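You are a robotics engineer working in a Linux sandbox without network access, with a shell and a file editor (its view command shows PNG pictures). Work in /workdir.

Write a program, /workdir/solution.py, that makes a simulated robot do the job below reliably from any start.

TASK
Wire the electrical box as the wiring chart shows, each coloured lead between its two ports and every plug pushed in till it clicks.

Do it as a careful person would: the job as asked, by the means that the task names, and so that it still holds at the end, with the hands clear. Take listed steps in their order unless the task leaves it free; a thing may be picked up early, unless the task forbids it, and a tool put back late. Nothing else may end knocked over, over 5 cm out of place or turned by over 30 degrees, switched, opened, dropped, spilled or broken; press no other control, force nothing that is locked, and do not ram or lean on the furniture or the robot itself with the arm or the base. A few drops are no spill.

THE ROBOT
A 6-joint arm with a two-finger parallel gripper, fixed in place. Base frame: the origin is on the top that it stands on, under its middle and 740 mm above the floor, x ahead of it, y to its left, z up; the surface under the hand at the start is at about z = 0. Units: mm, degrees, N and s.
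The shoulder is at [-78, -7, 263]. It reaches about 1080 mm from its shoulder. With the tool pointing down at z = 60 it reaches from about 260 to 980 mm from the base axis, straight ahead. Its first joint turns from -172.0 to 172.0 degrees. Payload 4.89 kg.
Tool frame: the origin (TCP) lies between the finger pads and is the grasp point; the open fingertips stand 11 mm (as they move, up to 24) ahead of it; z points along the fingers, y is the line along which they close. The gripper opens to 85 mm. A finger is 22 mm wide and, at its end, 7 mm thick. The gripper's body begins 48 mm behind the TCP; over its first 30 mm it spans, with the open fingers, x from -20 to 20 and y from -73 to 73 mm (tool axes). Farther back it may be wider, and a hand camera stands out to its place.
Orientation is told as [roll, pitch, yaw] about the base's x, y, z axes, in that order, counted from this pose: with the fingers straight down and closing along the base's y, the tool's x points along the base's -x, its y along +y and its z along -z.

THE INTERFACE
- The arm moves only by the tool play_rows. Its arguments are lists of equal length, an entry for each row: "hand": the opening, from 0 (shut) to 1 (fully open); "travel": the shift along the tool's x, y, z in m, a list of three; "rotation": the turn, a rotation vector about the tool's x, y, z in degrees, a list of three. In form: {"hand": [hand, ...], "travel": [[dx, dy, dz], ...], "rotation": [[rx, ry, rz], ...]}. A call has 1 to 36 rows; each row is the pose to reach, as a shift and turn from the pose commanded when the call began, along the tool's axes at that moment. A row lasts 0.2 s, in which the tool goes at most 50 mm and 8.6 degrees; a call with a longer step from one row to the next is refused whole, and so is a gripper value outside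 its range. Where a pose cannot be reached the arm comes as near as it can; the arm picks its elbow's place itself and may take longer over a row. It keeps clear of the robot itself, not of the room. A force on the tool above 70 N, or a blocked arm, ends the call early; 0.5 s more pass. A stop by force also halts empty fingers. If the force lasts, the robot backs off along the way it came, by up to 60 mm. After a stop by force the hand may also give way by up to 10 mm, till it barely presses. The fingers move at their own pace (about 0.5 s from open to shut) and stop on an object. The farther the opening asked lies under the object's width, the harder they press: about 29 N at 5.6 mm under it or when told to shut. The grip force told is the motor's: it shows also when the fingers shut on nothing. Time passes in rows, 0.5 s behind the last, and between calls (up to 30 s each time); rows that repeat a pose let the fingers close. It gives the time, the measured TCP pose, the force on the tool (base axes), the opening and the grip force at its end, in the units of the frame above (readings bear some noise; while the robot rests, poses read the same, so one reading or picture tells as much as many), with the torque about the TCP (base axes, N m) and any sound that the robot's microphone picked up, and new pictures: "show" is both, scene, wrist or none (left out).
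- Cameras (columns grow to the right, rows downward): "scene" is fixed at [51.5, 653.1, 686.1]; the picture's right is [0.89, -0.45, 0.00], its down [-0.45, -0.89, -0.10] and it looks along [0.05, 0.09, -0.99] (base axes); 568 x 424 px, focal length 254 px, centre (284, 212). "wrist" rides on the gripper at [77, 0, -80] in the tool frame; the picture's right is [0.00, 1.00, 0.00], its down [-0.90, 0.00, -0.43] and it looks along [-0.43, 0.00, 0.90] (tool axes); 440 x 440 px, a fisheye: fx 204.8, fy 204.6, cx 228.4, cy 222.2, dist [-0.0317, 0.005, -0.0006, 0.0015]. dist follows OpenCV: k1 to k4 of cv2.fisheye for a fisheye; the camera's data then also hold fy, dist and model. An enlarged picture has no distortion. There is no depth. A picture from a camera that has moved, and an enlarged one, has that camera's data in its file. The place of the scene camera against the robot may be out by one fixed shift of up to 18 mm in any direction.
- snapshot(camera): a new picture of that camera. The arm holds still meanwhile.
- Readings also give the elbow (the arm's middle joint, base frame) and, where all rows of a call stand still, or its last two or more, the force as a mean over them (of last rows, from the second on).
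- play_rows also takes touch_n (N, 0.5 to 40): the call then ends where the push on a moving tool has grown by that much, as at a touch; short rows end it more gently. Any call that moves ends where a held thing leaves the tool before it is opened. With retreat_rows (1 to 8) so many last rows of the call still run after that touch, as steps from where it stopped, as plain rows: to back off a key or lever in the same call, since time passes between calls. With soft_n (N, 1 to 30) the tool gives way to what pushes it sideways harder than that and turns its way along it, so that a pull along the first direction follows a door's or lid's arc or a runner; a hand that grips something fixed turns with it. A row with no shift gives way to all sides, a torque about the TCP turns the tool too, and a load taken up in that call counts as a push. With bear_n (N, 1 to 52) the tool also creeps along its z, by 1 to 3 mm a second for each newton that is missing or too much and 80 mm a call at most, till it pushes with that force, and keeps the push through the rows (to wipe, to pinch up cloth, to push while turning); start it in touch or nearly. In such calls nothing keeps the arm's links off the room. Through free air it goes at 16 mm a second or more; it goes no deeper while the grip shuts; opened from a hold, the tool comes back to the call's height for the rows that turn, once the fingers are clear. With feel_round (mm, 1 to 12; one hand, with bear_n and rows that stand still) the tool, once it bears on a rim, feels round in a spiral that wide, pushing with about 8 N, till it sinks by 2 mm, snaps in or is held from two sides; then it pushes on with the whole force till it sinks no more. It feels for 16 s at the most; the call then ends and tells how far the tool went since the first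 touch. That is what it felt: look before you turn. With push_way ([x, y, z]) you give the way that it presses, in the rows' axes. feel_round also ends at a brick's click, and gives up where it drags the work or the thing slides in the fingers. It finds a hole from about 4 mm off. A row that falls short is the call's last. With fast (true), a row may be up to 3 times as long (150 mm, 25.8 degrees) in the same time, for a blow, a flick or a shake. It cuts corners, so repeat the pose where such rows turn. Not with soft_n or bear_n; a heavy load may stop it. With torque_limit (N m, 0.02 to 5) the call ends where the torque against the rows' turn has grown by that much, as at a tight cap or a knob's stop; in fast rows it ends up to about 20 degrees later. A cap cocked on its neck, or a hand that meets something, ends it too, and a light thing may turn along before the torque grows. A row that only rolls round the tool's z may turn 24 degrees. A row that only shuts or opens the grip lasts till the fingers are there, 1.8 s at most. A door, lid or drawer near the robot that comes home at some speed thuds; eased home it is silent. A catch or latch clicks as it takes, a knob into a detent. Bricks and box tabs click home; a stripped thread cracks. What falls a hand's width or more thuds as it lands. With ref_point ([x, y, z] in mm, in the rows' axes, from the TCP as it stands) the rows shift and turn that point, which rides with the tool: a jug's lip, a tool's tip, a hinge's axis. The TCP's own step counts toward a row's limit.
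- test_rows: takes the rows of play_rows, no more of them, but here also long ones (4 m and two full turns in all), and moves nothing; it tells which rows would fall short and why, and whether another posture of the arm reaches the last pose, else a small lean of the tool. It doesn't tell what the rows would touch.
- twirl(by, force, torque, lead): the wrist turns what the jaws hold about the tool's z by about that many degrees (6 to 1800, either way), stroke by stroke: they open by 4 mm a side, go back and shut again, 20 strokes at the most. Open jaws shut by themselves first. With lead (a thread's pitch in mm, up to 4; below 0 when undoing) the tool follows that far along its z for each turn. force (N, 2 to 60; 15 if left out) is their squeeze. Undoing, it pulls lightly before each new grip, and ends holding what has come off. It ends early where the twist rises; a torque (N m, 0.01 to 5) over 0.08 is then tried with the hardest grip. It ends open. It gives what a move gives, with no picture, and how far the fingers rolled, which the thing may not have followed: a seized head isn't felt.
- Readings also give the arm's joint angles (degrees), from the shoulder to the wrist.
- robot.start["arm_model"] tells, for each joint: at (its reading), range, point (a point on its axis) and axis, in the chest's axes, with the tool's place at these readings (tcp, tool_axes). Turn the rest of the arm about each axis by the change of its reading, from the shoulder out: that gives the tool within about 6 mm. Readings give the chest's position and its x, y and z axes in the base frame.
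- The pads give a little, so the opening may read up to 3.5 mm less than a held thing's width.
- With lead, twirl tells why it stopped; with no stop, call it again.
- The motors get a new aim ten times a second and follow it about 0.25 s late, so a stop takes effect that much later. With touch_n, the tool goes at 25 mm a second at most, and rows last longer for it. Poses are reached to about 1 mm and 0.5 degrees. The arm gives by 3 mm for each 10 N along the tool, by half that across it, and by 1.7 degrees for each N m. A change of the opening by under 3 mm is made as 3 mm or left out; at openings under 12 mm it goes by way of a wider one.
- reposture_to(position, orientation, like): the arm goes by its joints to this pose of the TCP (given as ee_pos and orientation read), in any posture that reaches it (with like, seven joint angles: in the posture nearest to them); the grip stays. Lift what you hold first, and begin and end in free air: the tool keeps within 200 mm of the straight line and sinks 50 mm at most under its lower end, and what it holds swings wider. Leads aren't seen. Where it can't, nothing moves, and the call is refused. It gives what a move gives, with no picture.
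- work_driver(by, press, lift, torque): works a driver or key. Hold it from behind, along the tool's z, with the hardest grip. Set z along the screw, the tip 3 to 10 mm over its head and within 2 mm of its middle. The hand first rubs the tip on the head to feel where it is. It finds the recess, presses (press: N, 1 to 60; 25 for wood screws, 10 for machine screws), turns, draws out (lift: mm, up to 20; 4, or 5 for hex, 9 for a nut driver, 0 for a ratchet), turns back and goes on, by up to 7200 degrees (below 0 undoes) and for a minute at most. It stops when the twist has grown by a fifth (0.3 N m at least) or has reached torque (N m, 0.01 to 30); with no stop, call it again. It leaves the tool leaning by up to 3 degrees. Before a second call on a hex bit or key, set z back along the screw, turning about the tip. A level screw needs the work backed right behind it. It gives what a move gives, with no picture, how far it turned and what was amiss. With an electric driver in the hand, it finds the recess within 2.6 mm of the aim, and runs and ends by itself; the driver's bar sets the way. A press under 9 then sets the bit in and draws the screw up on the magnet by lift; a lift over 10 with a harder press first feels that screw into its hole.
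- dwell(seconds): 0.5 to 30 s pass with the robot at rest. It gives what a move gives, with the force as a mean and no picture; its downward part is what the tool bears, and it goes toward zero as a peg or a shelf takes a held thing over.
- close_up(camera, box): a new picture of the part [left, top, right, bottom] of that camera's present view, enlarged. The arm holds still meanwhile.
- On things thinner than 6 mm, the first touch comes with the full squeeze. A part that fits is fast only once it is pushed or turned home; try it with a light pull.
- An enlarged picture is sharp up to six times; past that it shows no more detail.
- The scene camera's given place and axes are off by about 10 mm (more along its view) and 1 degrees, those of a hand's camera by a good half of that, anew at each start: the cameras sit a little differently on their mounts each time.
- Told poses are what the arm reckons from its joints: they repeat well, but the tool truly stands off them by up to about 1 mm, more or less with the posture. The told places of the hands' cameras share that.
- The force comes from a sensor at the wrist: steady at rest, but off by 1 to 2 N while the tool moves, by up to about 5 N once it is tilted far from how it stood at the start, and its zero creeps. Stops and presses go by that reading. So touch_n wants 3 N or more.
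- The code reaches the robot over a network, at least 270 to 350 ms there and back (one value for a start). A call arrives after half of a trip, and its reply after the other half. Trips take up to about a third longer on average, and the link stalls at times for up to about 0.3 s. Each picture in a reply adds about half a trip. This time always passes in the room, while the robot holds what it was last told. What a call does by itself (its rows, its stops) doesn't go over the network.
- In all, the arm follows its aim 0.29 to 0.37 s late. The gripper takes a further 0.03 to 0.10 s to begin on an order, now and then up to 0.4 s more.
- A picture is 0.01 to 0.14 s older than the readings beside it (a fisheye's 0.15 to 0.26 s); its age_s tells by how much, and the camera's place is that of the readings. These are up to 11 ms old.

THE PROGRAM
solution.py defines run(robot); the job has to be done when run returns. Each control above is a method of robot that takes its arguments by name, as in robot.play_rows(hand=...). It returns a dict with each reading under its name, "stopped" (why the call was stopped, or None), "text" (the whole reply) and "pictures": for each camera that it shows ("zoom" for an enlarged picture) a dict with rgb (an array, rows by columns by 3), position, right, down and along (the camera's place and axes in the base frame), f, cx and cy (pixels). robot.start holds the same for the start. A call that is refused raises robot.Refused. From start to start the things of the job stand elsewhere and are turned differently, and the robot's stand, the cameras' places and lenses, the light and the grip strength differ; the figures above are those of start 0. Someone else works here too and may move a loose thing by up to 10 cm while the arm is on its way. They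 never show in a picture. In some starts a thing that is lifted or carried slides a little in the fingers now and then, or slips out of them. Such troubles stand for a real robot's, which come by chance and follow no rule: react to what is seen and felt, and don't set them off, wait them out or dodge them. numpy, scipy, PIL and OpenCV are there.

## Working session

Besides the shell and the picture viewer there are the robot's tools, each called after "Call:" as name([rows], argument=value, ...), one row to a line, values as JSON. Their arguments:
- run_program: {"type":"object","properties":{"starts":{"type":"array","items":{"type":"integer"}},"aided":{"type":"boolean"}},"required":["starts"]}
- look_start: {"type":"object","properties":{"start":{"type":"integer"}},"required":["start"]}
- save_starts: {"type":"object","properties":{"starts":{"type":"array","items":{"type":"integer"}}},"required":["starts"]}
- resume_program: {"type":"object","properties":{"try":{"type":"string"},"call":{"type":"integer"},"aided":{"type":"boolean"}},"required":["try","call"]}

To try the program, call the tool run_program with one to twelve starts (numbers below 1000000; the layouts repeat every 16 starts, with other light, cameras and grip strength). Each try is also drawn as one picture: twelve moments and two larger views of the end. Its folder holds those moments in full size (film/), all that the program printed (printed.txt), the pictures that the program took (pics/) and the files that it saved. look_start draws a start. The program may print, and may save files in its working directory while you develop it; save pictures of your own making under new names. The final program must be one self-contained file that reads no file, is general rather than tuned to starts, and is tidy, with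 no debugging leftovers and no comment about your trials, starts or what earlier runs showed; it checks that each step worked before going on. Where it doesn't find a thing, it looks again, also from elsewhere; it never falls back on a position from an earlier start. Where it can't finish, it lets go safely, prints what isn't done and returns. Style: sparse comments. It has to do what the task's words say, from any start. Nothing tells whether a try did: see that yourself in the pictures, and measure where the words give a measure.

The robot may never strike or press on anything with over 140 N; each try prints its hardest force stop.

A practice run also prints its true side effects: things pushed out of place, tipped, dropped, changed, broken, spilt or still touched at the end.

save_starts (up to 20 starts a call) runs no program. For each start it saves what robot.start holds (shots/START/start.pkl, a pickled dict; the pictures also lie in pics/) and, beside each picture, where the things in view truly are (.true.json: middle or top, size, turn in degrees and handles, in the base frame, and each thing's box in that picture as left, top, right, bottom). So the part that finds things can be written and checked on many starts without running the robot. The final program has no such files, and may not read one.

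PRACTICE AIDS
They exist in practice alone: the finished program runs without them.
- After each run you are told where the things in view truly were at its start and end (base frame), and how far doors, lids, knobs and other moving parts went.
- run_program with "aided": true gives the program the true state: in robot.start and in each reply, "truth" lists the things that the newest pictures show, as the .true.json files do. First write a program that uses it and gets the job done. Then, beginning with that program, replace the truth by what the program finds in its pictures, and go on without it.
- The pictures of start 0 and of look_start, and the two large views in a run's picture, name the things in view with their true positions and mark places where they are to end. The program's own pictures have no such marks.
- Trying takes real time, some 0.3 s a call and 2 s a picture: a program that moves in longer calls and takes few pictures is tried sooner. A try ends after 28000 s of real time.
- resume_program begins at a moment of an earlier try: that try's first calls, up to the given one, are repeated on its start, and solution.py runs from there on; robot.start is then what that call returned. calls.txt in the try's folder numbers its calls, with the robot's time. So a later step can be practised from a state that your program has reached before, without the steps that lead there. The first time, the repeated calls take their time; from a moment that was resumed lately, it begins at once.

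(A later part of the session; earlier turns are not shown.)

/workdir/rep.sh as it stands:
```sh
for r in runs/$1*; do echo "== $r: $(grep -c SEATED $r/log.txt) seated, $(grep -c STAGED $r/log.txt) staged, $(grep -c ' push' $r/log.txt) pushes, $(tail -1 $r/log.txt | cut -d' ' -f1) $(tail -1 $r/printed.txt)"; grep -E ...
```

```bash
cd /workdir && cat src/g_job.py | sed -n 1,420p
```

```text
# ---------------------------------------------------------------- holding a plug

SEATED = -16.5
SEARCH = ((0, 0), (0, 1.2), (0, -1.2), (1.2, 0), (-1.2, 0), (0, 2.5), (0, -2.5))


def plug_at(port, depth):
    return pose_at(PORTS[port] + [depth, 0, 0])


def before(port):
    """Where a plug waits to go in: a little high, so that it hides the hole from the camera."""
    return shifted(plug_at(port, -44), 7.5 * UP)


class Hand:
    """Takes plugs, carries them and pushes them home. The grip is the tool's pose in the held plug's axes."""

    def __init__(self, arm, tint):
        self.arm, self.tint = arm, tint
        self.held = self.grip = self.way_out = None
        self.cords = []
        self.roll = 52.0

    def look(self, points, margin=4.0):
        return Sight(self.arm.look(points, margin), self.tint)

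    @property
    def plug_pose(self):
        return compose(self.arm.pose, inverse(self.grip))

    def approach(self, pose):
        """The offset from which the open hand can come to a pose, from above or along its fingers; or None."""
        if self.arm.clearance(pose, GRASP_OPENING) < 4:
            return None
        for offset in (45 * UP, -45 * tool_axes(pose)[:, 2]):
            poses = [shifted(pose, share * offset) for share in np.linspace(0, 1, 6)]
            if self.arm.within_joints(poses) and self.arm.clearance(poses, GRASP_OPENING, True, False, self.cords) > 3:
                return offset
        return None

    def suits(self, port, grip):
        """Whether the hand, with this grip, can push a plug home."""
        pose = compose(plug_at(port, SEATED), grip)
        across, _, along = tool_axes(pose).T
        front = pose[0] + FINGER_TIP * along[0] + FINGER_HALF * abs(across[0])
        return front < -1.5 and along[0] > 0.2 and self.arm.within_joints(pose) and self.arm.clearance(pose, 18) > 4

    def close_on(self, plug, grasp, offset):
        """Comes down on a plug from the offset and grips it."""
        arm, pose = self.arm, grasp.pose(plug)
        arm.go([shifted(pose, 0.4 * offset)], step=15)
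        arm.go([pose], step=5, touch_n=6)
        arm.grip(0)
        log("width", arm.width, arm.pose - arm.unwound(pose), arm.force)
        if not 12 < arm.width < 24:
            raise Trouble("the fingers did not close on the plug")
        lift = pose[2] - compose(plug.upright, grasp.local(plug))[2]
        self.held, self.grip, self.way_out = plug, shifted(grasp.local(plug, True), lift * UP), offset

    @property
    def holds_flat(self):
        return abs(self.arm.width - 2 * BODY[1]) < 0.65

    def move(self, poses, **options):
        """Moves the held plug through poses of its own; returns why it was stopped, or None."""
        stopped = self.arm.follow([compose(pose, self.grip) for pose in poses], **options)
        if self.arm.width < 10:
            self.grip = None
            raise Trouble("the plug slipped out")
        return stopped

    def carry(self, ways):
        """Lifts the plug out and takes the first clear way, a list of legs (poses, step, ease)."""
        arm = self.arm
        out = shifted(self.plug_pose, 0.7 * self.way_out)
        for way in ways:
            poses = [compose(pose, self.grip) for pose in [out] + [pose for leg in way for pose in leg[0]]]
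            if arm.within_joints(poses) and arm.clearance(arm.line(poses[0], poses[1:], 15.0), 18) > 4 and arm.reaches(poses):
                log("carry", *[pose[:4] for leg in way for pose in leg[0]])
                for leg, step, ease in [([out], 15, 2), *way]:
                    stopped = self.move(leg, step=step, ease=ease)
                    if stopped:
                        raise Trouble(stopped)
                return
        raise Trouble("there is no way to carry the plug")

    def check_grip(self):
        """Sees how the plug sits in the fingers; returns how far that moved its nose."""
        expected = Plug(self.held.colour, self.plug_pose)
        sight = self.look(expected.points(CORNERS * [24, 16, 16]))
        sight.chroma *= ramp(sight.light - np.percentile(sight.light, 90), -1.15, -0.85)
        from_above = sight.view.place[0] > expected.place[0] - 40
        freedom = np.array([2, 0.5, 0.3, 1, 0.4, 1] if from_above else [2, 0.5, 1, 1, 2, 1])
        fits = [fit_plug(Plug(expected.colour, expected.pose + [0, 0, 0, 0, tilt, 0]), [sight],
                         (spread, 0.4, spread, 0.5, 2 * spread, 0.5), (2.0, 1.0, 0.5, 0.3), (expected.pose, freedom))
                for tilt, spread in ((0, 1.0), (-10, 4.0), (10, 4.0))]
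        seen = max(fits, key=lambda fit: fit.score - strain(fit.pose, expected.pose, freedom) / 2)
        log("held", sight.view.number, seen.pose - expected.pose, [f.score for f in fits], self.arm.width)
        if seen.score < 0.2:
            raise Trouble("the plug was not seen in the fingers")
        self.grip = compose(inverse(seen.pose), self.arm.pose)
        return np.linalg.norm((seen.points([26, 0, 0]) - expected.points([26, 0, 0]))[1:])

    def push_home(self, port, offset=0.0):
        """Pushes the held plug in; true if it clicked."""
        arm = self.arm
        arm.heard = ""
        self.move([shifted(plug_at(port, SEATED + 3.5), offset)], step=2.5, touch_n=13, rest=1)
        log("push", self.plug_pose[0], arm.force, arm.heard)
        if self.plug_pose[0] > SEATED - 6:
            arm.press([1, 0, 0], 28)
            log("press", self.plug_pose[0], arm.force, arm.heard)
            arm.follow([shifted(arm.pose, [-4.5, 0, 0])], rest=1)
            log("eased", self.plug_pose[0], arm.force)
        return "snap" in arm.heard

    def insert(self, port):
        """Lines the plug up and pushes; where it meets the rim, tries a little to each side."""
        for offset in np.pad(SEARCH, ((0, 0), (1, 0))):
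            for _ in range(3):
                self.move([before(port)], step=8, rest=2)
                moved = self.check_grip()
                if not self.suits(port, self.grip):
                    raise Trouble("the plug has slid too far in the fingers")
                if moved < 2:
                    break
            near = shifted(plug_at(port, -34), offset)
            self.move([near], step=8, rest=2)
            self.arm.settle(compose(near, self.grip))
            if self.push_home(port, offset):
                self.release()
                return
            self.move([near], step=6)
        raise Trouble("the plug did not go in")

    def press_again(self, plug, port):
        """Takes a plug that stands out of its port and pushes it home."""
        for grasp in PLUGGING_GRASPS:
            grip = grasp.local(plug, True)
            pose = compose(plug.pose, grip)
            if self.suits(port, grip) and self.arm.travel(shifted(pose, -45 * tool_axes(pose)[:, 2]), GRASP_OPENING, then=[pose]):
                self.arm.go([pose], step=5, touch_n=6)
                self.arm.grip(0)
                self.held, self.grip = plug, grip
                self.push_home(port)
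                self.release()
                return
        raise Trouble("no grasp reaches the plug in its port")

    def take_cord(self, colour, pose):
        """Pinches a cord that lies below the hand."""
        points = pose[:3] * [1, 1, 0] + grid([-8, -12, 3], [1, 0, 0], [0, 1, 0], 17, 25) @ turn(pose[3:]).T
        across = self.look(points, 10).leads(points)[colour].mean(1)
        if not 2 < across.sum() < 12:
            raise Trouble("the cord is not where it was")
        self.arm.go([shifted(pose, (np.average(np.arange(25), weights=across) - 12) * ahead(pose[3] + 90))], step=5, opening=18, touch_n=6)
        self.arm.grip(0)
        log("cord", across.sum(), self.arm.width)
        if not 0.8 < self.arm.width < 8:
            raise Trouble("the fingers did not close on the cord")

    def release(self):
        """Opens the fingers where they are and draws them back, along their length or upwards."""
        arm = self.arm
        arm.grip(max(GRASP_OPENING, arm.width + 6))
        self.grip = None
        pose = arm.to_bench(*arm.aim)
        back, up = shifted(pose, -45 * tool_axes(pose)[:, 2]), shifted(pose, 45 * UP)
        arm.follow([back if pose[0] > -70 or arm.clearance(back, GRASP_OPENING) > 10 else up], step=15, rest=1)

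    def lay_down(self, place):
        """Sets the held plug on the table; one that is held by its wide faces is rolled over."""
        arm = self.arm
        poses = [pose_at([*place[:2], 22], place[3], 0, roll) for roll in (self.roll, -self.roll) if arm.width < 16]
        poses = [pose for pose in poses if arm.clearance([compose(shifted(pose, up * UP), self.grip) for up in (6, 30)], GRASP_OPENING) > 4
                 and arm.reaches([compose(pose, self.grip)])]
        pose = poses[0] if poses else pose_at([*place[:2], BODY[2] + 0.5], place[3])
        self.roll *= -1 if poses else 1
        while arm.clearance(compose(pose, self.grip), GRASP_OPENING) < 3 and pose[2] < 60:
            pose[2] += 2
        self.move([shifted(pose, 12 * UP)], step=15)
        self.move([pose], step=4, touch_n=4)
        self.release()

    def let_go(self):
        """Lays down what is still held, in the open, and draws the hand back."""
        if self.grip is not None and self.arm.width > 10:
            now = self.plug_pose
            place = now if now[2] < 25 else pose_at((np.clip(now[0], -250, -190), now[1], 30), now[3])
            try:
                self.move([pose_at((*place[:2], now[2]), now[3]), place], step=25)
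                self.lay_down(place)
                return
            except Trouble:
                pass
        if self.arm.pose[2] < 140 or self.arm.opening < GRASP_OPENING:
            self.release()


# ---------------------------------------------------------------- the job

HANG = 390.0
SURVEY_POSES = np.array([(-93, 0, 350, 0, 0, 0), (-130, 90, 330, 15, 0, 0), (-130, -90, 300, -15, 0, 0)], float)
INSPECTION_POSES = np.array([(-70, 0, 250, 0, 20, 0), (-80, 40, 260, 10, 20, 0), (-80, -40, 260, -10, 20, 0)], float)
GAUGE_POSES = np.array([(50, 0, 330, 0, 0, 0), (45, 25, 270, 0, 0, 0), (20, 0, 300, 0, 0, 0)], float)
TOP_FACE = grid([-12, -5, BODY[2]], [4, 0, 0], [0, 5, 0], 7, 3)
HOPELESS = 14.0
ROUNDS = 60
PATIENCE = 12


class Job:
    def __init__(self, arm):
        self.arm = arm
        self.seated = {}
        self.tried = set()
        self.laid = []
        self.attempts = [collections.Counter() for _ in COLOURS]
        self.presses = collections.Counter()
        self.gauged = False
        find_box(arm)
        self.far = -np.sign((arm.frame.axes.T @ -arm.frame.origin)[1])
        self.visit(SURVEY_POSES, 0)
        self.hand = Hand(arm, neutral_tint(arm.look(GROUND)))
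        self.wiring = read_chart(arm, self.hand.tint)
        self.furniture = list(arm.solids)
        log("chart", self.wiring.ravel(), arm.solids[-1].place)

    def open_ports(self, colour):
        return [port for port in self.wiring[colour] if port not in self.seated]

    def anchor(self, colour):
        """Where the cord of a lead leaves its one seated plug, or None."""
        return next((PORTS[port] + [-40, 0, 0] for port in self.wiring[colour] if port in self.seated), None)

    def note(self, port, colour):
        """Records the colour seated in a port, or with None that the port is empty."""
        self.seated.pop(port, None)
        if colour is not None:
            self.seated[port] = Plug(colour, plug_at(port, SEATED))
        self.arm.solids = self.furniture + [Block((-21, -8, -6), (16, 8, 6), plug.pose) for plug in self.seated.values()]
        self.hand.cords = [Block((-75, -10, -25), (-16, 10, 4), plug.pose) for port, plug in self.seated.items() if port > 5]

    def tries_at(self, plug):
        """How often this plug has been gone for, in vain, at about this place."""
        places = [key for key in self.attempts[plug.colour].elements() if isinstance(key, complex)]
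        return sum(abs(place - complex(*plug.place[:2])) < 15 for place in places)

    def visit(self, poses, vantage):
        if not any(self.arm.travel(pose, GRASP_OPENING) for pose in np.roll(poses, -vantage, 0)):
            raise Trouble("there is no way to a place above the mat")

    def port_sights(self, ports):
        """Enlarged pictures of these ports, one for each half of the box, as (port, sight)."""
        for half in ([port for port in sorted(ports) if side * PORTS[port, 1] > 0] for side in (1, -1)):
            if half:
                yield from itertools.product(half, [self.hand.look(PORTS[half, None] + [-15, 0, 0] + CORNERS * [32, 20, 10])])

    def inspect(self, vantage):
        """Sees which of the ports worked on still hold their plugs."""
        self.visit(INSPECTION_POSES, vantage)
        for port, sight in self.port_sights(self.tried):
            plug = Plug(int(np.argwhere(self.wiring == port)[0, 0]), plug_at(port, SEATED))
            shown = sight.view.sample(plug.points(TOP_FACE), sight.mask(plug.colour)).mean()
            hole = hole_response(sight.view, PORTS[port], 2, 2, 4)[0].max()
            there = shown > 0.3 and hole < 0.75
            if not there and port in self.seated or there and (shown < 0.6 or hole > 0.55): log("GONE" if not there else "doubt", port, shown, hole, sight.view.number)
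            self.note(port, plug.colour if there else None)

    def gauge(self):
        """Looks down on the plugs; returns those that stand out of their ports, by port."""
        proud = dict(self.seated)
        for vantage in (0, 1):
            self.visit(GAUGE_POSES, vantage)
            fits = {port: fit_plug(self.seated[port], [sight], (2.5, 0.5, 0, 1, 0, 0), (2.0, 1.0, 0.5))
                    for port, sight in self.port_sights(self.seated)}
            log("gauge", self.arm.look.__self__ and _n[0], *[f"{port}:{fit.place[0] - SEATED:.1f}/{fit.score:.2f}" for port, fit in sorted(fits.items())])
            usual = np.median([fit.place[0] for fit in fits.values()])
            proud = {port: fits[port] for port in proud if fits[port].place[0] < usual - 1.0 and self.presses[port] < 2}
            if not proud:
                break
        return proud

    def survey(self, vantage):
        self.visit(SURVEY_POSES, vantage)
        reach = 470 if vantage == 0 else 540
        spans = [(135, reach), (-165, 165), (-reach, -135)]
        sights = [self.hand.look(np.array([[x, y, 0] for x in (TABLE_EDGE, 50) for y in span])) for span in spans]
        wanted = [len(self.open_ports(colour)) for colour in range(len(COLOURS))]
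        self.table = Table(sights, spans, wanted, list(self.seated.values()), self.furniture,
                           lambda plug: 0.15 * self.tries_at(plug))
        log("survey", sights[0].view.number, *self.table.plugs)

    def curl(self, plug):
        """The side to which the cord bends from this plug: 1 for its left, -1 for its right."""
        other = self.table.partner(plug)
        return self.far if other is None else math.copysign(1, (other.place - plug.place) @ plug.axes[:, 1])

    def lanes(self, plug, port, side):
        """How far from the box a lead's loose end can be laid, curling to one side: (cost, x), best first."""
        y, options = PORTS[port, 1], []
        strangers = [colour for colour in range(len(COLOURS)) if colour != plug.colour]
        loose = [colour for colour in strangers if self.anchor(colour) is None]
        for x in (-195, -225, -255):
            cord = [(-40, y), (-150, y - 20 * side), (x, y + 10 * side), (x, y + 60 * side)]
            cost = (0.3 * self.table.litter(strangers, [(x, y + 75 * side), (x, y + 105 * side)], 50)
                    + 0.6 * self.table.litter(loose, cord, 20) + abs(x + 235) / 80 + 2.5 * (side != self.far))
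            reach = np.array(MAP[band(cord, 2)])
            cost += sum(1.5 * ramp(np.linalg.norm(reach - other.place, axis=1).min(), 50, 25)
                        for other in self.table.plugs if other.colour != plug.colour)
            options.append((cost, x))
        return sorted(options)

    def direct(self, plug, grasp, port):
        """Whether a grasp serves to push the plug home, with no long way round for the wrist."""
        if plug.on_side or grasp not in PLUGGING_GRASPS:
            return False
        grip = grasp.local(plug, True)
        swing = self.arm.unwound(grasp.pose(plug))[3] - self.arm.unwound(compose(plug_at(port, SEATED), grip))[3]
        return abs(swing) < 200 and self.hand.suits(port, grip)

    def grasps(self, plug, sight, port):
        """The clear grasps of a plug as (cost, grasp, approach), best first; needing a second pick costs more."""
        around = surroundings(plug, sight, self.table.others(plug))
        costs = np.array([grasp.cost(self.direct(plug, grasp, port)) + grasp.obstruction(plug, around)
                          + 0.5 * self.attempts[plug.colour][grasp.lean] + HOPELESS * (plug.on_side and abs(grasp.lean[1]) > 20)
                          for grasp in GRASPS])
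        for k in np.argsort(costs)[:150]:
            offset = self.hand.approach(GRASPS[k].pose(plug))
            if offset is not None:
                yield costs[k], GRASPS[k], offset

    def on_top(self, colour):
        self.laid = [other for other in self.laid if other != colour] + [colour]

    def burden(self, colour):
        """What it costs that other leads lie over this one, as seen and by the order in which they were laid."""
        later = self.laid[self.laid.index(colour) + 1:] if colour in self.laid else self.laid
        over = [other for other in later if self.open_ports(other) and self.table.meet(colour, other)]
        return 0.7 * min(self.table.crossings(colour), 3) + 2.5 * len(over)

    def due(self):
        """The next port of each lead that is to be filled now; plugs in the upper row would bar the hand from the lower."""
        ports = {colour: self.open_ports(colour)[0] for colour in range(len(COLOURS))
                 if self.open_ports(colour) and self.attempts[colour]["all"] < PATIENCE}
        return {colour: port for colour, port in ports.items() if port < 6} or ports

    def choose(self):
        """The plug that is best taken next, or None."""
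        due, options = self.due(), []
        for plug in [plug for plug in self.table.plugs if plug.colour in due]:
            port = due[plug.colour]
            cost = next(self.grasps(plug, self.table.sight_of(plug), port), (HOPELESS,))[0] + 3 * max(0, 0.8 - plug.score)
            cost += 3.0 * self.tries_at(plug)
            if cost < HOPELESS:
                cost += self.burden(plug.colour) + 0.4 * self.attempts[plug.colour]["all"]
                if self.anchor(plug.colour) is None:
                    side = self.curl(plug)
                    cost += self.lanes(plug, port, side)[0][0]
                    cost += 0.4 * sum(0 < side * (PORTS[other, 1] - PORTS[port, 1]) < 130 for other in due.values())
                options.append((cost, plug))
        log("costs", [(COLOURS[p.colour], c, self.burden(p.colour)) for c, p in options])
        return min(options, key=lambda option: option[0], default=(0, None))[1]

    def examine(self, plug):
        """Looks at a plug from nearby."""
        inward = unit(np.array([-170, 0, 0]) - plug.place * [1, 1, 0] + 1e-3)
        views = itertools.product((0, 60, 120), (plug.heading, 0), (130, 190))
        if not any(self.arm.travel(pose_at(plug.place + inward * aside + UP * height - ahead(heading) * 10, heading, 10), GRASP_OPENING)
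                   for aside, heading, height in views):
            raise Trouble("there is no way to look at the plug")
        sight = self.hand.look(plug.place + CORNERS * [58, 58, 0])
        found = find_plugs(sight, plug.colour, plug.place[:2] - 25, plug.place[:2] + 25, list(self.seated.values()), self.furniture)
        found = [p for p in found if p.score > (0.7 if p.colour == WHITE else 0.45)]
        log("examine", sight.view.number, *found)
        if not found:
            raise Trouble("the plug is not where it was")
        return settle_plug(max(found, key=lambda p: p.score - np.linalg.norm(p.place - plug.place) / 60), [sight]), sight

    def pick(self, plug, port):
        """Takes hold of a plug; true if the hold serves to push it home."""
        plug, sight = self.examine(plug)
        refused = set()
        for cost, grasp, offset in self.grasps(plug, sight, port):
            pose = grasp.pose(plug)
            if grasp.lean not in refused and self.arm.travel(shifted(pose, offset), GRASP_OPENING, then=[pose]):
                break
            refused.add(grasp.lean)
        else:
            raise Trouble("no grasp reaches the plug")
        self.attempts[plug.colour][grasp.lean] += 1
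        if cost > HOPELESS:
            raise Trouble("other leads lie on the plug")
        nearer = self.hand.look(plug.place + CORNERS * [30, 30, 7])
        again = settle_plug(plug, [sight, nearer])
        log("grasp", nearer.view.number, again, plug, cost, grasp.lean, grasp.along, grasp.low, offset)
        if again.score < 0.65 * plug.score or np.linalg.norm(again.place - plug.place) > 8:
            raise Trouble("the plug has been moved")
        if self.hand.approach(grasp.pose(again)) is None:
            raise Trouble("the plug lies otherwise than it seemed")
        self.hand.close_on(again, grasp, offset)
        self.on_top(plug.colour)
        return self.hand.holds_flat and grasp in PLUGGING_GRASPS and self.hand.suits(port, self.hand.grip)

    def hanging_ways(self, plug, port):
        """Ways that lift a loose lead clear, slowly lest it swing, and lay its other end flat behind the lane of the port."""
        side, y = self.curl(plug), PORTS[port, 1]
        below = (self.table.partner(plug) or plug).place
        for (inward, height), (_, x), turned in itertools.product(((0.0, HANG), (0.3, HANG), (0.6, HANG - 30)),
                                                                  self.lanes(plug, port, side), (60, 90, 30)):
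            lift = pose_at((np.clip(below[0] + 30, -190, -90), below[1] * (1 - inward), 280), self.hand.held.upright[3] * (1 - inward))
            top = pose_at(np.array([x, y + side * 100 * (1 - inward), height]) + 45 * ahead(side * turned), side * turned)
            down = [shifted(top, -50 * UP), pose_at((x + 25, y, 170), 0.8 * top[3]), pose_at((-100, y, 70)), before(port)]
            yield [([lift], 30, 3), ([raised(lift, height)], 8, 2), ([top], 35, 5), (down, 25, 5)]

    def low_ways(self, goal):
        """Ways to a place in front of the box that keep a plugged cord slack."""
```

```bash
cd /workdir && cat src/g_job.py | sed -n 420,560p; cat src/f_table.py; cat src/z_debug.py; cat src/x_force.py
```

```text
        """Ways to a place in front of the box that keep a plugged cord slack."""
        now, anchor = self.hand.plug_pose, self.anchor(self.hand.held.colour)
        toward = ((goal[:3] if anchor is None else anchor + [-110, 0, 0]) - now[:3]) * [1, 1, 0]
        height = max(goal[2] + 30, 80)
        out = [raised(now, 115)] if self.hand.cords and now[0] > -165 else []
        for share, back in ((0.3, 0), (0.7, 0), (0.3, 40), (0.9, 60)):
            start = pose_at([*(now[:2] + share * toward[:2] - [back, 0]), 115 if out else min(height, 100)], now[3])
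            yield [([*out, start, pose_at((min(goal[0], -120), goal[1], height), goal[3]),
                     shifted(goal, [-35 * (goal[2] > 30), 0, 10]), goal], 30, 3)]

    def free_places(self, port):
        """Places with little else on them, from which the held plug can be taken for its port; best first."""
        plug, anchor, places = self.hand.held, self.anchor(self.hand.held.colour), []
        strangers = [colour for colour in range(len(COLOURS)) if colour != plug.colour]
        facing = wrap(plug.heading)
        for x, y, heading in itertools.product(range(-100, -261, -30), range(-280, 281, 20), {round(facing), np.clip(round(facing), -45, 45)}):
            place = pose_at((x, y, 30), heading)
            if anchor is None or 120 < np.linalg.norm(place[:3] - 25 * ahead(heading) - anchor) < 210:
                cost = np.linalg.norm(place[:2] - plug.place[:2]) / 75 + abs(heading - facing) / 120
                places.append((cost + (abs(x + 130) / 100 if anchor is None else abs(x + 220) / 100), place))
        places = [(cost + 0.4 * self.table.litter(strangers, [place[:3] - 20 * ahead(place[3]), place[:3] + 10 * ahead(place[3])], 65), place)
                  for cost, place in sorted(places, key=lambda pair: pair[0])[:150]]
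        for _, place in sorted(places, key=lambda pair: pair[0]):
            there = Plug(plug.colour, shifted(place, (BODY[2] - 30) * UP))
            grasp = next((grasp for grasp in PLUGGING_GRASPS[::4] if self.direct(there, grasp, port)), None)
            poses = [shifted(grasp.pose(there), [0, 25 * side, 0]) for side in (-1, 1) if grasp]
            if poses and all(self.hand.approach(pose) is not None for pose in poses) and self.arm.reaches(poses):
                yield place

    def transfer(self, plug, port):
        """Plugs a plug in; one that cannot be held for that is first laid where it can."""
        hand = self.hand
        if self.pick(plug, port):
            hand.carry(self.hanging_ways(plug, port) if self.anchor(plug.colour) is None else self.low_ways(before(port)))
            self.tried.add(port)
            hand.insert(port)
            self.note(port, plug.colour)
            self.attempts[plug.colour].clear()
            log("SEATED", port)
        else:
            hand.carry(way for place in itertools.islice(self.free_places(port), 6) for way in self.low_ways(place))
            hand.lay_down(hand.plug_pose)
            log("STAGED")

    def drags(self, colour, pose, heading, length):
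        """Ways to draw a cord, held at a length from its anchor, so that its loose end comes onto the open mat; best first."""
        anchor, options = self.anchor(colour), []
        strangers = [other for other in range(len(COLOURS)) if other != colour]
        for x, y in itertools.product(range(-130, -251, -30), range(-300, 301, 30)):
            goal = np.array([x, y, pose[2] + 3])
            way = np.linalg.norm(goal - pose[:3])
            if anchor is None:
                options.append((way / 100 + abs(x - MAT_MIDDLE) / 60 + max(0, abs(y) - 200) / 30, goal, 0.0))
            elif 0.7 * min(length, 230) < np.linalg.norm(goal - anchor) < 0.88 * length:
                outward = math.degrees(math.atan2(y - anchor[1], x - anchor[0]))
                outward += 30 * math.copysign(1, anchor[1] - y)
                end = goal + np.clip(LEAD_LENGTH - length, 40, 110) * ahead(outward)
                cost = way / 150 + abs(end[0] + 235) / 25 + max(0, abs(end[1]) - 260) / 25
                options.append((cost + 0.3 * self.table.litter(strangers, [goal, end], 50), goal, np.clip(wrap(outward - heading), -70, 70)))
        for _, goal, swing in sorted(options, key=lambda option: option[0]):
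            if np.linalg.norm(goal - pose[:3]) > 60:
                goal = pose_at(goal, pose[3] + swing)
                yield [shifted((4 * pose + goal) / 5, 45 * UP), shifted(goal, 45 * UP), goal]

    def tug(self, colour):
        """Draws a lead into the open by its cord, where its plug is hidden or out of reach."""
        arm, holds = self.arm, self.table.cord_holds(colour, self.anchor(colour))
        for (point, heading, length), flip in itertools.product(holds[2 * self.attempts[colour]["tug"]::2][:12] + holds[:4], (0, 180)):
            pose = pose_at([*point[:2], FINGER_TIP + 1], heading + flip)
            offset = self.hand.approach(pose)
            ways = () if offset is None else itertools.islice(self.drags(colour, pose, heading, length), 4)
            for way in ways:
                clear = arm.clearance(arm.line(pose, way, 15.0), GRASP_OPENING, also=self.hand.cords) > 4
                if clear and arm.travel(shifted(pose, offset), GRASP_OPENING, then=[pose, *way]):
                    log("TUG", COLOURS[colour], pose, length, way[-1])
                    self.attempts[colour]["tug"] += 1
                    self.hand.take_cord(colour, pose)
                    arm.go(way, step=12, ease=3, rest=1)
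                    self.hand.release()
                    self.on_top(colour)
                    return
        raise Trouble("no part of the cord can be taken")

    def step(self, vantage):
        """Does the next thing that the pictures call for; returns the vantage to look from next, or None at the end."""
        if self.tried:
            self.inspect(vantage)
        due = self.due()
        if self.seated and (not due or min(due.values()) > 5 and max(self.seated) < 6 and not self.gauged):
            for port, plug in self.gauge().items():
                log("PROUD", port, plug)
                self.presses[port] += 1
                self.hand.press_again(plug, port)
                return 0
            self.gauged = True
        if not due:
            return None
        self.survey(vantage)
        plug = self.choose()
        if plug is not None:
            log("next", plug, due[plug.colour])
            self.attempts[plug.colour].update(["all", complex(*plug.place[:2])])
            self.transfer(plug, due[plug.colour])
        elif vantage == 0:
            return 1 + sum(self.attempts[colour]["tug"] for colour in due) % 2
        else:
            colour = min(due, key=lambda colour: self.attempts[colour]["all"] + self.burden(colour))
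            self.attempts[colour]["all"] += 2
            self.tug(colour)
        return 0

    def work(self):
        vantage = 0
        for _ in range(ROUNDS):
            try:
                vantage = self.step(vantage)
            except (Trouble, self.arm.robot.Refused) as trouble:
                log("TROUBLE", trouble)
                self.hand.let_go()
                vantage = 0
            if vantage is None:
                break
        self.visit(SURVEY_POSES, 0)


def run(robot):
    job = None
    try:
        job = Job(Arm(robot))
        job.work()
    except (Trouble, robot.Refused) as trouble:
        print("Stopped:", trouble)
    if job is None:
        print("Not done: no lead is plugged in.")
        return
    job.survey(0)  # debug
    missing = [f"{COLOURS[colour]} in {PORT_NAMES[port]}" for colour in range(len(COLOURS)) for port in job.open_ports(colour)]
    print("Not done: " + ", ".join(missing) if missing else "All six leads are plugged in as the chart shows.")


# ---------------------------------------------------------------- the leads on the table, and where to take hold

MAP = grid([TABLE_EDGE + 10, -480, 3], [1, 0, 0], [0, 1, 0], 330, 960)
NEAR = grid([-45, -30, 0], [1, 0, 0], [0, 1, 0], 91, 61)
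GRASP_OPENING = 28.0


def band(points, width):
    """The cells of the map along a line through points on the table."""
    cells = np.zeros(MAP.shape[:2], np.uint8)
    cv2.polylines(cells, [(np.array(points)[:, :2] - MAP[0, 0, :2]).round().astype(np.int32)], False, 1, width)
    return cells > 0


class Table:
    """The loose plugs, and a map of the cords, from pictures taken at one place above the mat."""

    def __init__(self, sights, spans, wanted, seated, solids, doubt):
        self.sights = sights
        found = [plug for sight, (low, high) in zip(sights, spans) for colour in np.flatnonzero(wanted)
                 for plug in find_plugs(sight, colour, (TABLE_EDGE + 5, low), (70, high), seated, solids)]
        found = [plug for plug in distinct(found) if plug.score > (0.6 if plug.colour == WHITE else 0.4)]
        found.sort(key=lambda plug: doubt(plug) - plug.score)
        self.plugs = [plug for colour, count in enumerate(wanted) for plug in [p for p in found if p.colour == colour][:count]]
        self.masks = np.max([sight.leads(MAP) for sight in sights], 0) > 0.5

    def sight_of(self, plug):
        return min(self.sights, key=lambda sight: np.linalg.norm(sight.view.project(plug.place) - len(sight.light) / 2))

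    def others(self, plug):
        return [other for other in self.plugs if np.linalg.norm(other.place - plug.place) > 14]

    def partner(self, plug):
        return next((other for other in self.others(plug) if other.colour == plug.colour), None)

    def crossings(self, colour):
        """How often other leads lie over this one."""
        own = self.masks[colour].copy()
        for plug in self.plugs:
            if plug.colour == colour:
                own |= band(plug.points([[-12, 0, 0], [-27, 0, 0]]), 5)
        own = own.astype(np.uint8)
        others = cv2.dilate(np.delete(self.masks, colour, 0).any(0).astype(np.uint8), np.ones((5, 5)))
        _, pieces, stats, _ = cv2.connectedComponentsWithStats(own)
        joined = cv2.connectedComponents(own | others)[1]
        groups = [joined[pieces == k][0] for k in np.flatnonzero(stats[:, 4] > 30)[1:]]
        return len(groups) - len(set(groups))

    def meet(self, colour, other):
        """Whether two leads touch or cross on the open mat."""
        grown = cv2.dilate(self.masks[other].astype(np.uint8), np.ones((9, 9))) > 0
        return np.sum(grown & self.masks[colour] & (MAP[..., 0] < -110)) > 6

    def litter(self, colours, points, width):
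        """The area of these leads, in square centimetres, along a line on the table."""
        return float(self.masks[:, band(points, width)][list(colours)].any(0).sum()) / 100

    def cord_holds(self, colour, anchor):
        """Clear, straight places of a cord as (point, heading towards its loose end, length from the anchor); best first."""
        own = self.masks[colour].astype(np.uint8)
        bodies = cv2.morphologyEx(own, cv2.MORPH_OPEN, np.ones((10, 10)))
        room = cv2.distanceTransform(1 - (bodies | np.delete(self.masks, colour, 0).any(0)), cv2.DIST_L2, 3)
        cells = MAP[own > 0]
        if len(cells) < 60:
            return []
        picked = np.unique(cells // 7, axis=0, return_index=True)[1]
        points, room = cells[picked], room[own > 0][picked]
        gaps = np.linalg.norm(points[:, None] - points, axis=2)
        start = np.linalg.norm(points - ([MAT_MIDDLE, 0, 0] if anchor is None else anchor), axis=1)
        lengths = start.min() + dijkstra(gaps * (gaps < 35), indices=start.argmin())
        holds = []
        for k in np.flatnonzero((room > 13) & np.isfinite(lengths)):
            near = cells[np.linalg.norm(cells - points[k], axis=1) < 18]
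            _, spread, axes = np.linalg.svd(near - near.mean(0), full_matrices=False)
            if len(near) > 60 and spread[1] < 0.3 * spread[0] and (anchor is None or 130 < lengths[k] < LEAD_LENGTH):
                onward = (points - points[k])[gaps[k] < 18] @ axes[0] @ (lengths[gaps[k] < 18] - lengths[k])
                way = axes[0] * math.copysign(1, onward)
                worth = min(room[k], 24) + (-0.05 if anchor is None else 0.15) * lengths[k]
                holds.append((worth, near.mean(0), math.degrees(math.atan2(way[1], way[0])), lengths[k]))
        return [hold[1:] for hold in sorted(holds, key=lambda hold: -hold[0])]


class Grasp:
    """A way to take a plug: the tool's lean, its turn, how far forward, and how high the fingertips stay."""

    def __init__(self, tilt, roll, flip, along, low):
        self.lean, self.along, self.low = (flip, tilt, roll), along, low

    def cost(self, direct):
        """Leaning back suits plugging in; for a plug that has to be laid down again, upright is best."""
        flip, tilt, roll = self.lean
        leaning = abs(abs(tilt) - TILT) / 40 + flip / 180 if direct else 2.0 + abs(tilt) / 40 + flip / 400
        return leaning + abs(roll) / 15 + abs(self.along + 1.5) / 16 + self.low / 20

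    def local(self, plug, level=False):
        """The tool in the plug's axes; with level, as it is once the pads have squared the plug up."""
        flip, tilt, roll = self.lean
        pose = pose_at((0, 0, 0), flip, tilt, 0 if level else roll)
        across, closing, along = tool_axes(pose).T
        height = self.low + FINGER_HALF * abs(across[2]) + 18 * abs(closing[2]) - plug.half_height
        return shifted(pose, [self.along, 0, height] + 0.1 * tilt * ahead(flip) - FINGER_TIP * along)

    def pose(self, plug):
        """The tool on the bench, raised where a fingertip would meet the table."""
        pose = compose(plug.upright, self.local(plug))
        across, closing, along = tool_axes(pose).T
        lowest = pose[2] + FINGER_TIP * along[2] - FINGER_HALF * abs(across[2]) - 18 * abs(closing[2])
        return shifted(pose, UP * max(0.0, 1.0 - lowest))

    def obstruction(self, plug, around):
        """How much lies where the fingers would come down and close."""
        cords, bodies, cover = around
        pose = self.local(plug, True)
        across, _, along = tool_axes(pose).T
        x, y = NEAR[..., 0], np.abs(NEAR[..., 1])

        def under(height):
            offset = np.stack([x, 0 * x, 0 * x + height - plug.half_height], -1) - pose[:3]
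            return (np.abs(offset @ across) < FINGER_HALF + 1.5) & (offset @ along < FINGER_TIP + 0.5)
        swept = (y > plug.half_width) & (y < GRASP_OPENING / 2 + 9)
        low, high = under(4.2) * (self.low < 4.2), under(8) | under(13)
        return float(np.sum(swept * (cords * (low / 12 + high / 250) + bodies * high / 8) + cover * high / 3))


PLUGGING_GRASPS = [Grasp(sign * back, 0, flip, along, low) for sign, flip in ((1, 0), (-1, 180))
                   for back in (35, 29, 41, 52) for along in (-1.5, -6) for low in (1.5, 5.2)]
GRASPS = PLUGGING_GRASPS + [Grasp(*values) for values in itertools.product(
    (15, 0, -15), (0, -10, 10, -20, 20), (0, 180), (0, -13, 13), (1.5, 5.2))]
GRASPS += [Grasp(-sign * 30, 0, flip, along, low) for sign, flip in ((1, 0), (-1, 180)) for along in (0, 13) for low in (1.5, 5.2)]


def surroundings(plug, sight, others):
    """Maps round a plug, in its axes: cords beside it, other plugs beside it, and cords over it."""
    ground = plug.place * [1, 1, 0] + NEAR @ turn([plug.heading, 0, 0]).T
    cords = sight.leads(ground + 3 * UP, [plug]).max(0)
    bodies = cv2.morphologyEx(sight.leads(ground + 11 * UP, [plug]).max(0), cv2.MORPH_OPEN, np.ones((10, 10)))
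    for other in others:
        local = (ground + other.place[2] * UP - other.place) @ other.axes
        bodies = np.maximum(bodies, (np.abs(local[..., 0] - 2) < 24) & (np.abs(local[..., 1]) < BODY[1]))
    on_top = sight.leads(ground + (plug.place[2] + plug.half_height + 2) * UP)
    strange = np.delete(on_top, plug.colour, 0).max(0) * (on_top[plug.colour] < 0.3)
    return cords, bodies, cv2.erode(strange, np.ones((2, 2))) * (np.abs(NEAR[..., 0]) < 15) * (np.abs(NEAR[..., 1]) < 6)


import pickle as _pk
_n = [0]
def log(*a):
    def f(x):
        if isinstance(x, Plug): return f"<{COLOURS[x.colour]} {f(x.pose)} {x.score:.2f}>"
        if isinstance(x, np.ndarray): return "[" + " ".join(f(v) for v in x.tolist()) + "]"
        if isinstance(x, (list, tuple)): return "(" + " ".join(f(v) for v in x) + ")"
        if isinstance(x, (float, np.floating)): return f"{x:.2f}" if abs(x) < 2 else f"{x:.1f}"
        return str(x)
    with open("log.txt", "a") as o: print(f"{_arm[0].reading['time']:.0f}s" if _arm else "", *[f(x) for x in a], file=o)
_arm = []
_init = Arm.__init__
def _new(self, robot):
    _init(self, robot); _arm.append(self)
Arm.__init__ = _new
_look = Arm.look
def _keep(self, *a, **k):
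    v = _look(self, *a, **k); _n[0] += 1
    _pk.dump(dict(picture=v.picture, frame=self.frame.values, mount=self.mount, pose=self.pose, time=self.reading["time"]), open(f"look{_n[0]:03d}.pkl", "wb"))
    v.number = _n[0]
    return v
Arm.look = _keep

_play = Arm._play
def _told(self, rows, **k):
    s = _play(self, rows, **k)
    if s and "touch_n" not in k: log("STOP", s[:60], rows[-1], self.pose, self.force)
    return s
Arm._play = _told

_lanes = Job.lanes
def lanes(self, plug, port, side):
    if plug.colour in (2, 3) and self.mode == 0: return [(_lanes(self, plug, port, side)[0][0], -345)]
    return _lanes(self, plug, port, side)
Job.lanes = lanes
_due = Job.due
def due(self):
    self.mode = 0
    if self.mode == 1:
        ports = {c: self.open_ports(c)[0] for c in range(6) if self.open_ports(c) and c != 4 and self.attempts[c]["all"] < PATIENCE}
        if ports: return {c: p for c, p in ports.items() if p < 6} or ports
    return _due(self)
Job.due = due
_push = Hand.push_home
_done = set()
def push(self, port, offset=0.0):
    ok = _push(self, port, offset)
    if ok and port in (1, 4, 9, 10) and port not in _done:
        _done.add(port)
        self.arm.follow([shifted(self.arm.pose, [-3.5 - port / 6, 0, 0])], step=2, rest=2); log("PULLED", self.plug_pose, self.arm.force)
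    return ok
Hand.push_home = push
```

```bash
cd /workdir && sh rep.sh 028 14; grep -hE "gauge|PROUD|PULLED|doubt|GONE" runs/028_start16/log.txt runs/028_start22/log.txt runs/028_start25/log.txt | cut -c1-200
```

```text
== runs/028_start16: 12 seated, 0 staged, 12 pushes, 828s All six leads are plugged in as the chart shows.
424s stopped in row 5: the force on the tool changed by as muc;505s stopped in row 5: the force on the tool changed by as muc;745s TUG green [-252.7 -158.0 24.5 -167.7 0.00 0.00] 253.6 [-220.0 -30;
== runs/028_start20: 11 seated, 1 staged, 14 pushes, 1003s Not done: red in COMP, yellow in PUMP
384s GONE 0 0.08 0.99 52;798s no part of the cord can be taken;814s no part of the cord can be taken;832s no part of the cord can be taken;849s no part of the cord can be taken;866s no part of the cord can be taken;883s no part of the cord can be taken;900s no part of the cord can be taken;918s no part of the cord can be taken;936s no part of the cord can be taken;953s no part of the cord can be taken;971s no part of the cord can be taken;988s no part of the cord can be taken;
== runs/028_start22: 12 seated, 5 staged, 12 pushes, 1083s All six leads are plugged in as the chart shows.
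383s STOP stopped in row 1: the force on the tool passed its limit at ;762s TUG green [-293.3 -147.5 24.5 171.2 0.00 0.00] 298.3 [-220.0 -30.;980s TUG yellow [-295.0 170.6 24.5 -172.7 0.00 0.00] 299.6 [-220.0 210;
== runs/028_start25: 12 seated, 1 staged, 12 pushes, 878s All six leads are plugged in as the chart shows.
653s TUG green [-303.4 -157.9 24.5 172.3 0.00 0.00] 299.6 [-220.0 -30.;746s TUG yellow [-251.6 148.2 24.5 160.7 0.00 0.00] 250.3 [-220.0 60.0;
151s PULLED [-15.2 96.6 40.4 0.17 -0.90 0.03] [-18.0 -0.47 3.0]
392s PULLED [-14.3 -96.2 40.4 0.50 -0.76 0.35] [-14.7 2.6 2.1]
404s gauge 57 0:0.6/0.44 1:0.9/0.45 2:0.8/0.40 3:1.1/0.46 4:0.9/0.44 5:1.0/0.39
665s PULLED [-14.2 -114.1 106.0 0.23 -0.85 0.20] [-13.0 0.52 2.0]
811s PULLED [-13.8 -37.6 105.9 0.13 -0.65 -0.25] [-14.1 -0.45 3.3]
822s gauge 132 0:0.7/0.32 1:0.9/0.47 2:0.8/0.31 3:1.0/0.31 4:1.0/0.47 5:0.6/0.34 6:0.5/0.47 7:0.7/0.42 8:0.7/0.42 9:1.0/0.45 10:1.1/0.44 11:0.9/0.46
96s PULLED [-14.7 95.7 39.9 0.25 -0.32 -0.31] [-15.4 2.0 0.99]
222s PULLED [-15.0 -96.1 40.3 -0.41 -0.65 -0.13] [-15.7 1.35 0.70]
492s gauge 72 0:0.8/0.41 1:0.8/0.43 2:0.7/0.34 3:0.7/0.43 4:0.8/0.39 5:1.3/0.38
538s PULLED [-14.6 -114.2 106.2 -0.25 -0.84 0.37] [-15.5 1.20 0.27]
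943s PULLED [-16.1 -38.6 106.3 -0.04 -0.91 -0.11] [-12.6 1.21 -1.02]
1077s gauge 165 0:0.6/0.29 1:0.6/0.47 2:0.9/0.27 3:0.5/0.29 4:0.5/0.41 5:0.7/0.31 6:0.6/0.45 7:0.6/0.41 8:0.9/0.38 9:1.0/0.43 10:0.7/0.40 11:0.7/0.38
149s PULLED [-13.6 -96.1 39.9 0.29 -0.33 -0.06] [-13.7 -1.68 0.74]
285s PULLED [-15.0 96.2 40.5 0.11 -0.91 0.31] [-17.1 -1.88 0.25]
418s gauge 58 0:0.7/0.47 1:0.6/0.46 2:0.8/0.44 3:1.3/0.49 4:1.0/0.46 5:1.7/0.45
515s PULLED [-14.1 -114.0 106.0 0.21 -0.24 0.20] [-9.9 0.21 2.7]
717s PULLED [-13.9 -37.8 105.7 -0.08 -0.35 -0.50] [-11.5 -1.41 1.90]
873s gauge 137 0:0.3/0.35 1:0.7/0.49 2:0.7/0.35 3:0.9/0.31 4:0.8/0.48 5:1.1/0.32 6:0.6/0.49 7:0.7/0.43 8:0.7/0.45 9:0.9/0.47 10:0.9/0.46 11:0.9/0.49
```

```bash
cd /workdir && sed -n 1,32p runs/028_start16/log.txt | cut -c1-180; echo; grep -B8 -A6 "STOP" runs/028_start22/log.txt | cut -c1-260
```

```text
26s CAL [220.0 600.0 0.71 -0.05] [1.72 1.07 2.1 0.36 -0.32 0.37] 0.16
34s chart [1 6 4 11 0 8 5 9 3 7 2 10] [67.0 -474.0 95.0]
39s survey 11 <red [-184.6 180.3 7.0 27.5 0.00 0.00] 0.91> <red [-161.0 134.3 7.0 26.7 0.00 0.00] 0.87> <orange [-49.5 114.6 7.0 4.2 0.00 0.00] 1.09> <orange [-46.2 62.6 7.0 3.5 0.
39s costs ((red 15.8 0.70) (red 5.8 0.70) (orange 18.5 0.00) (orange 8.3 0.00) (yellow 13.1 0.00) (yellow 20.4 0.00) (green 8.4 0.00) (green 14.7 0.00) (blue 12.3 0.00) (blue 9.4 0
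39s next <white [-159.6 -290.2 7.0 -14.2 0.00 0.00] 1.02> 2
48s examine 14 <white [-159.5 -290.5 7.0 -12.6 0.00 0.00] 1.05>
52s grasp 15 <white [-159.2 -290.5 6.4 -12.5 0.84 -0.14] 0.52> <white [-159.5 -290.5 7.1 -12.5 1.35 -0.47] 0.51> 0.07 (0 35 0) -1.50 1.50 [0.00 0.00 45.0]
58s width 17.9 [0.27 0.29 -0.27 -0.08 0.20 0.08] [0.12 0.33 1.98]
58s carry [-118.4 -167.7 280.0 -8.8] [-118.4 -167.7 390.0 -8.8] [-202.5 141.0 390.0 60.0] [-202.5 141.0 340.0 60.0] [-200.0 32.0 170.0 48.0] [-100.0 32.0 70.0 0.00] [-44.0 32.0 47.
81s held 16 [-0.06 0.12 -0.25 0.25 0.22 0.50] (0.54 0.53 0.53) 17.9
90s push -18.8 [-0.00 1.30 1.60] 
92s press -14.8 [-17.4 0.05 2.2] heard: snap
93s eased -14.8 [-15.6 1.09 0.70]
97s SEATED 2
103s survey 18 <red [-184.7 179.8 7.0 27.4 0.00 0.00] 0.91> <red [-160.6 134.7 7.0 26.2 0.00 0.00] 0.85> <orange [-46.2 62.3 7.0 3.4 0.00 0.00] 1.07> <orange [-49.4 114.3 7.0 3.1 0
103s costs ((red 18.7 3.2) (red 8.3 3.2) (orange 8.8 0.00) (orange 18.4 0.00) (yellow 16.3 3.2) (yellow 23.6 3.2) (green 9.1 0.00) (green 13.3 0.00) (blue 12.8 0.00) (blue 9.4 0.00
103s next <red [-160.6 134.7 7.0 26.2 0.00 0.00] 0.85> 1
111s examine 21 <red [-160.9 134.8 7.0 27.7 0.00 0.00] 0.99>
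115s grasp 22 <red [-161.1 134.8 6.9 27.7 0.77 -0.29] 0.49> <red [-161.1 134.7 7.3 27.8 1.40 -0.37] 0.48> 0.36 (0 35 0) -1.50 5.2 [0.00 0.00 45.0]
121s width 17.9 [0.68 -0.06 0.73 0.21 0.10 0.41] [1.44 0.72 0.41]
121s carry [-154.7 179.8 280.0 27.7] [-154.7 179.8 390.0 27.7] [-202.5 235.0 390.0 60.0] [-202.5 235.0 340.0 60.0] [-200.0 96.0 170.0 48.0] [-100.0 96.0 70.0 0.00] [-44.0 96.0 47.5
140s held 23 [-0.57 0.18 -0.63 -0.09 -0.00 0.03] (0.52 0.52 0.52) 17.9
146s push -19.6 [0.90 0.60 0.60] 
148s press -15.4 [-17.6 -0.75 2.4] heard: snap
149s eased -15.5 [-16.3 0.08 3.0]
151s PULLED [-15.2 96.6 40.4 0.17 -0.90 0.03] [-18.0 -0.47 3.0]
156s SEATED 1
162s survey 25 <red [-266.7 168.4 7.0 104.1 0.00 0.00] 0.86> <orange [-49.2 114.8 7.0 5.2 0.00 0.00] 1.04> <orange [-45.9 62.6 7.0 3.6 0.00 0.00] 1.04> <yellow [-44.6 -97.5 7.0 -11
162s costs ((orange 24.4 5.7) (orange 13.7 5.7) (yellow 8.2 2.5) (yellow 18.5 2.5) (green 8.9 0.00) (green 13.3 0.00) (blue 12.7 0.00) (blue 8.5 0.00))
162s next <yellow [-44.6 -97.5 7.0 -11.5 0.00 0.00] 1.08> 0
169s examine 28 <yellow [-45.2 -97.3 7.0 -11.5 0.00 0.00] 1.25>
173s grasp 29 <yellow [-45.1 -97.4 6.6 -11.4 1.00 -0.22] 0.55> <yellow [-45.4 -97.2 7.4 -11.4 0.92 0.22] 0.53> 0.08 (0 35 0) -1.50 1.50 [0.00 0.00 45.0]

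348s SEATED 2
355s survey 49 <red [-216.3 -33.8 7.0 -101.5 0.00 0.00] 0.88> <orange [-267.6 -198.6 7.0 -120.4 0.00 0.00] 0.84> <green [-24.6 284.2 7.0 -16.1 0.00 0.00] 0.95> <green [-7.4 333.9 7.0 -15.4 0.00 0.00] 0.94> <blue [-195.7 -87.5 7.0 -94.5 0.00 0.00] 0.90> <white 
355s costs ((green 4.9 0.00) (green 2.7 0.00))
355s next <green [-7.4 333.9 7.0 -15.4 0.00 0.00] 0.94> 5
362s examine 52 <green [-7.1 333.4 7.0 -18.9 0.00 0.00] 1.02>
366s grasp 53 <green [-6.9 333.4 6.8 -18.8 0.44 -0.50] 0.44> <green [-7.2 333.4 7.0 -18.9 0.23 -0.05] 0.45> 2.2 (0 0 0) 0 1.50 [0.00 0.00 45.0]
372s width 18.0 [-0.31 -0.57 -0.06 0.31 0.10 0.20] [0.23 0.38 0.78]
372s carry [-35.0 305.0 80.0 -18.5] [-120.0 240.0 80.0 -19.0] [-100.0 240.0 40.0 -19.0] [-100.0 240.0 30.0 -19.0]
383s STOP stopped in row 1: the force on the tool passed its limit at  [-100.0 239.6 35.2 -19.0 -0.00 0.10] [-100.6 239.1 37.0 -19.0 0.10 0.20] [0.82 2.1 11.5]
385s STAGED
392s survey 56 <red [-216.6 -34.1 7.0 -101.3 0.00 0.00] 0.88> <orange [-268.1 -198.9 7.0 -120.6 0.00 0.00] 0.86> <green [-88.5 271.1 7.0 15.5 0.00 0.00] 0.88> <green [-99.2 240.0 7.0 -21.7 0.00 0.00] 0.79> <blue [-196.1 -88.0 7.0 -94.9 0.00 0.00] 0.89> <white 
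392s costs ((green 3.4 0.00) (green 9.5 0.00))
392s next <green [-88.5 271.1 7.0 15.5 0.00 0.00] 0.88> 5
399s examine 59 <green [-88.1 271.9 7.0 14.7 0.00 0.00] 0.87> <green [-98.0 240.6 7.0 -22.4 0.00 0.00] 0.75>
404s grasp 60 <green [-88.2 271.8 7.1 14.8 0.49 0.48] 0.42> <green [-88.4 271.8 7.2 14.9 1.25 -0.02] 0.41> 3.3 (0 -30 0) 0 5.2 [0.00 0.00 45.0]
```

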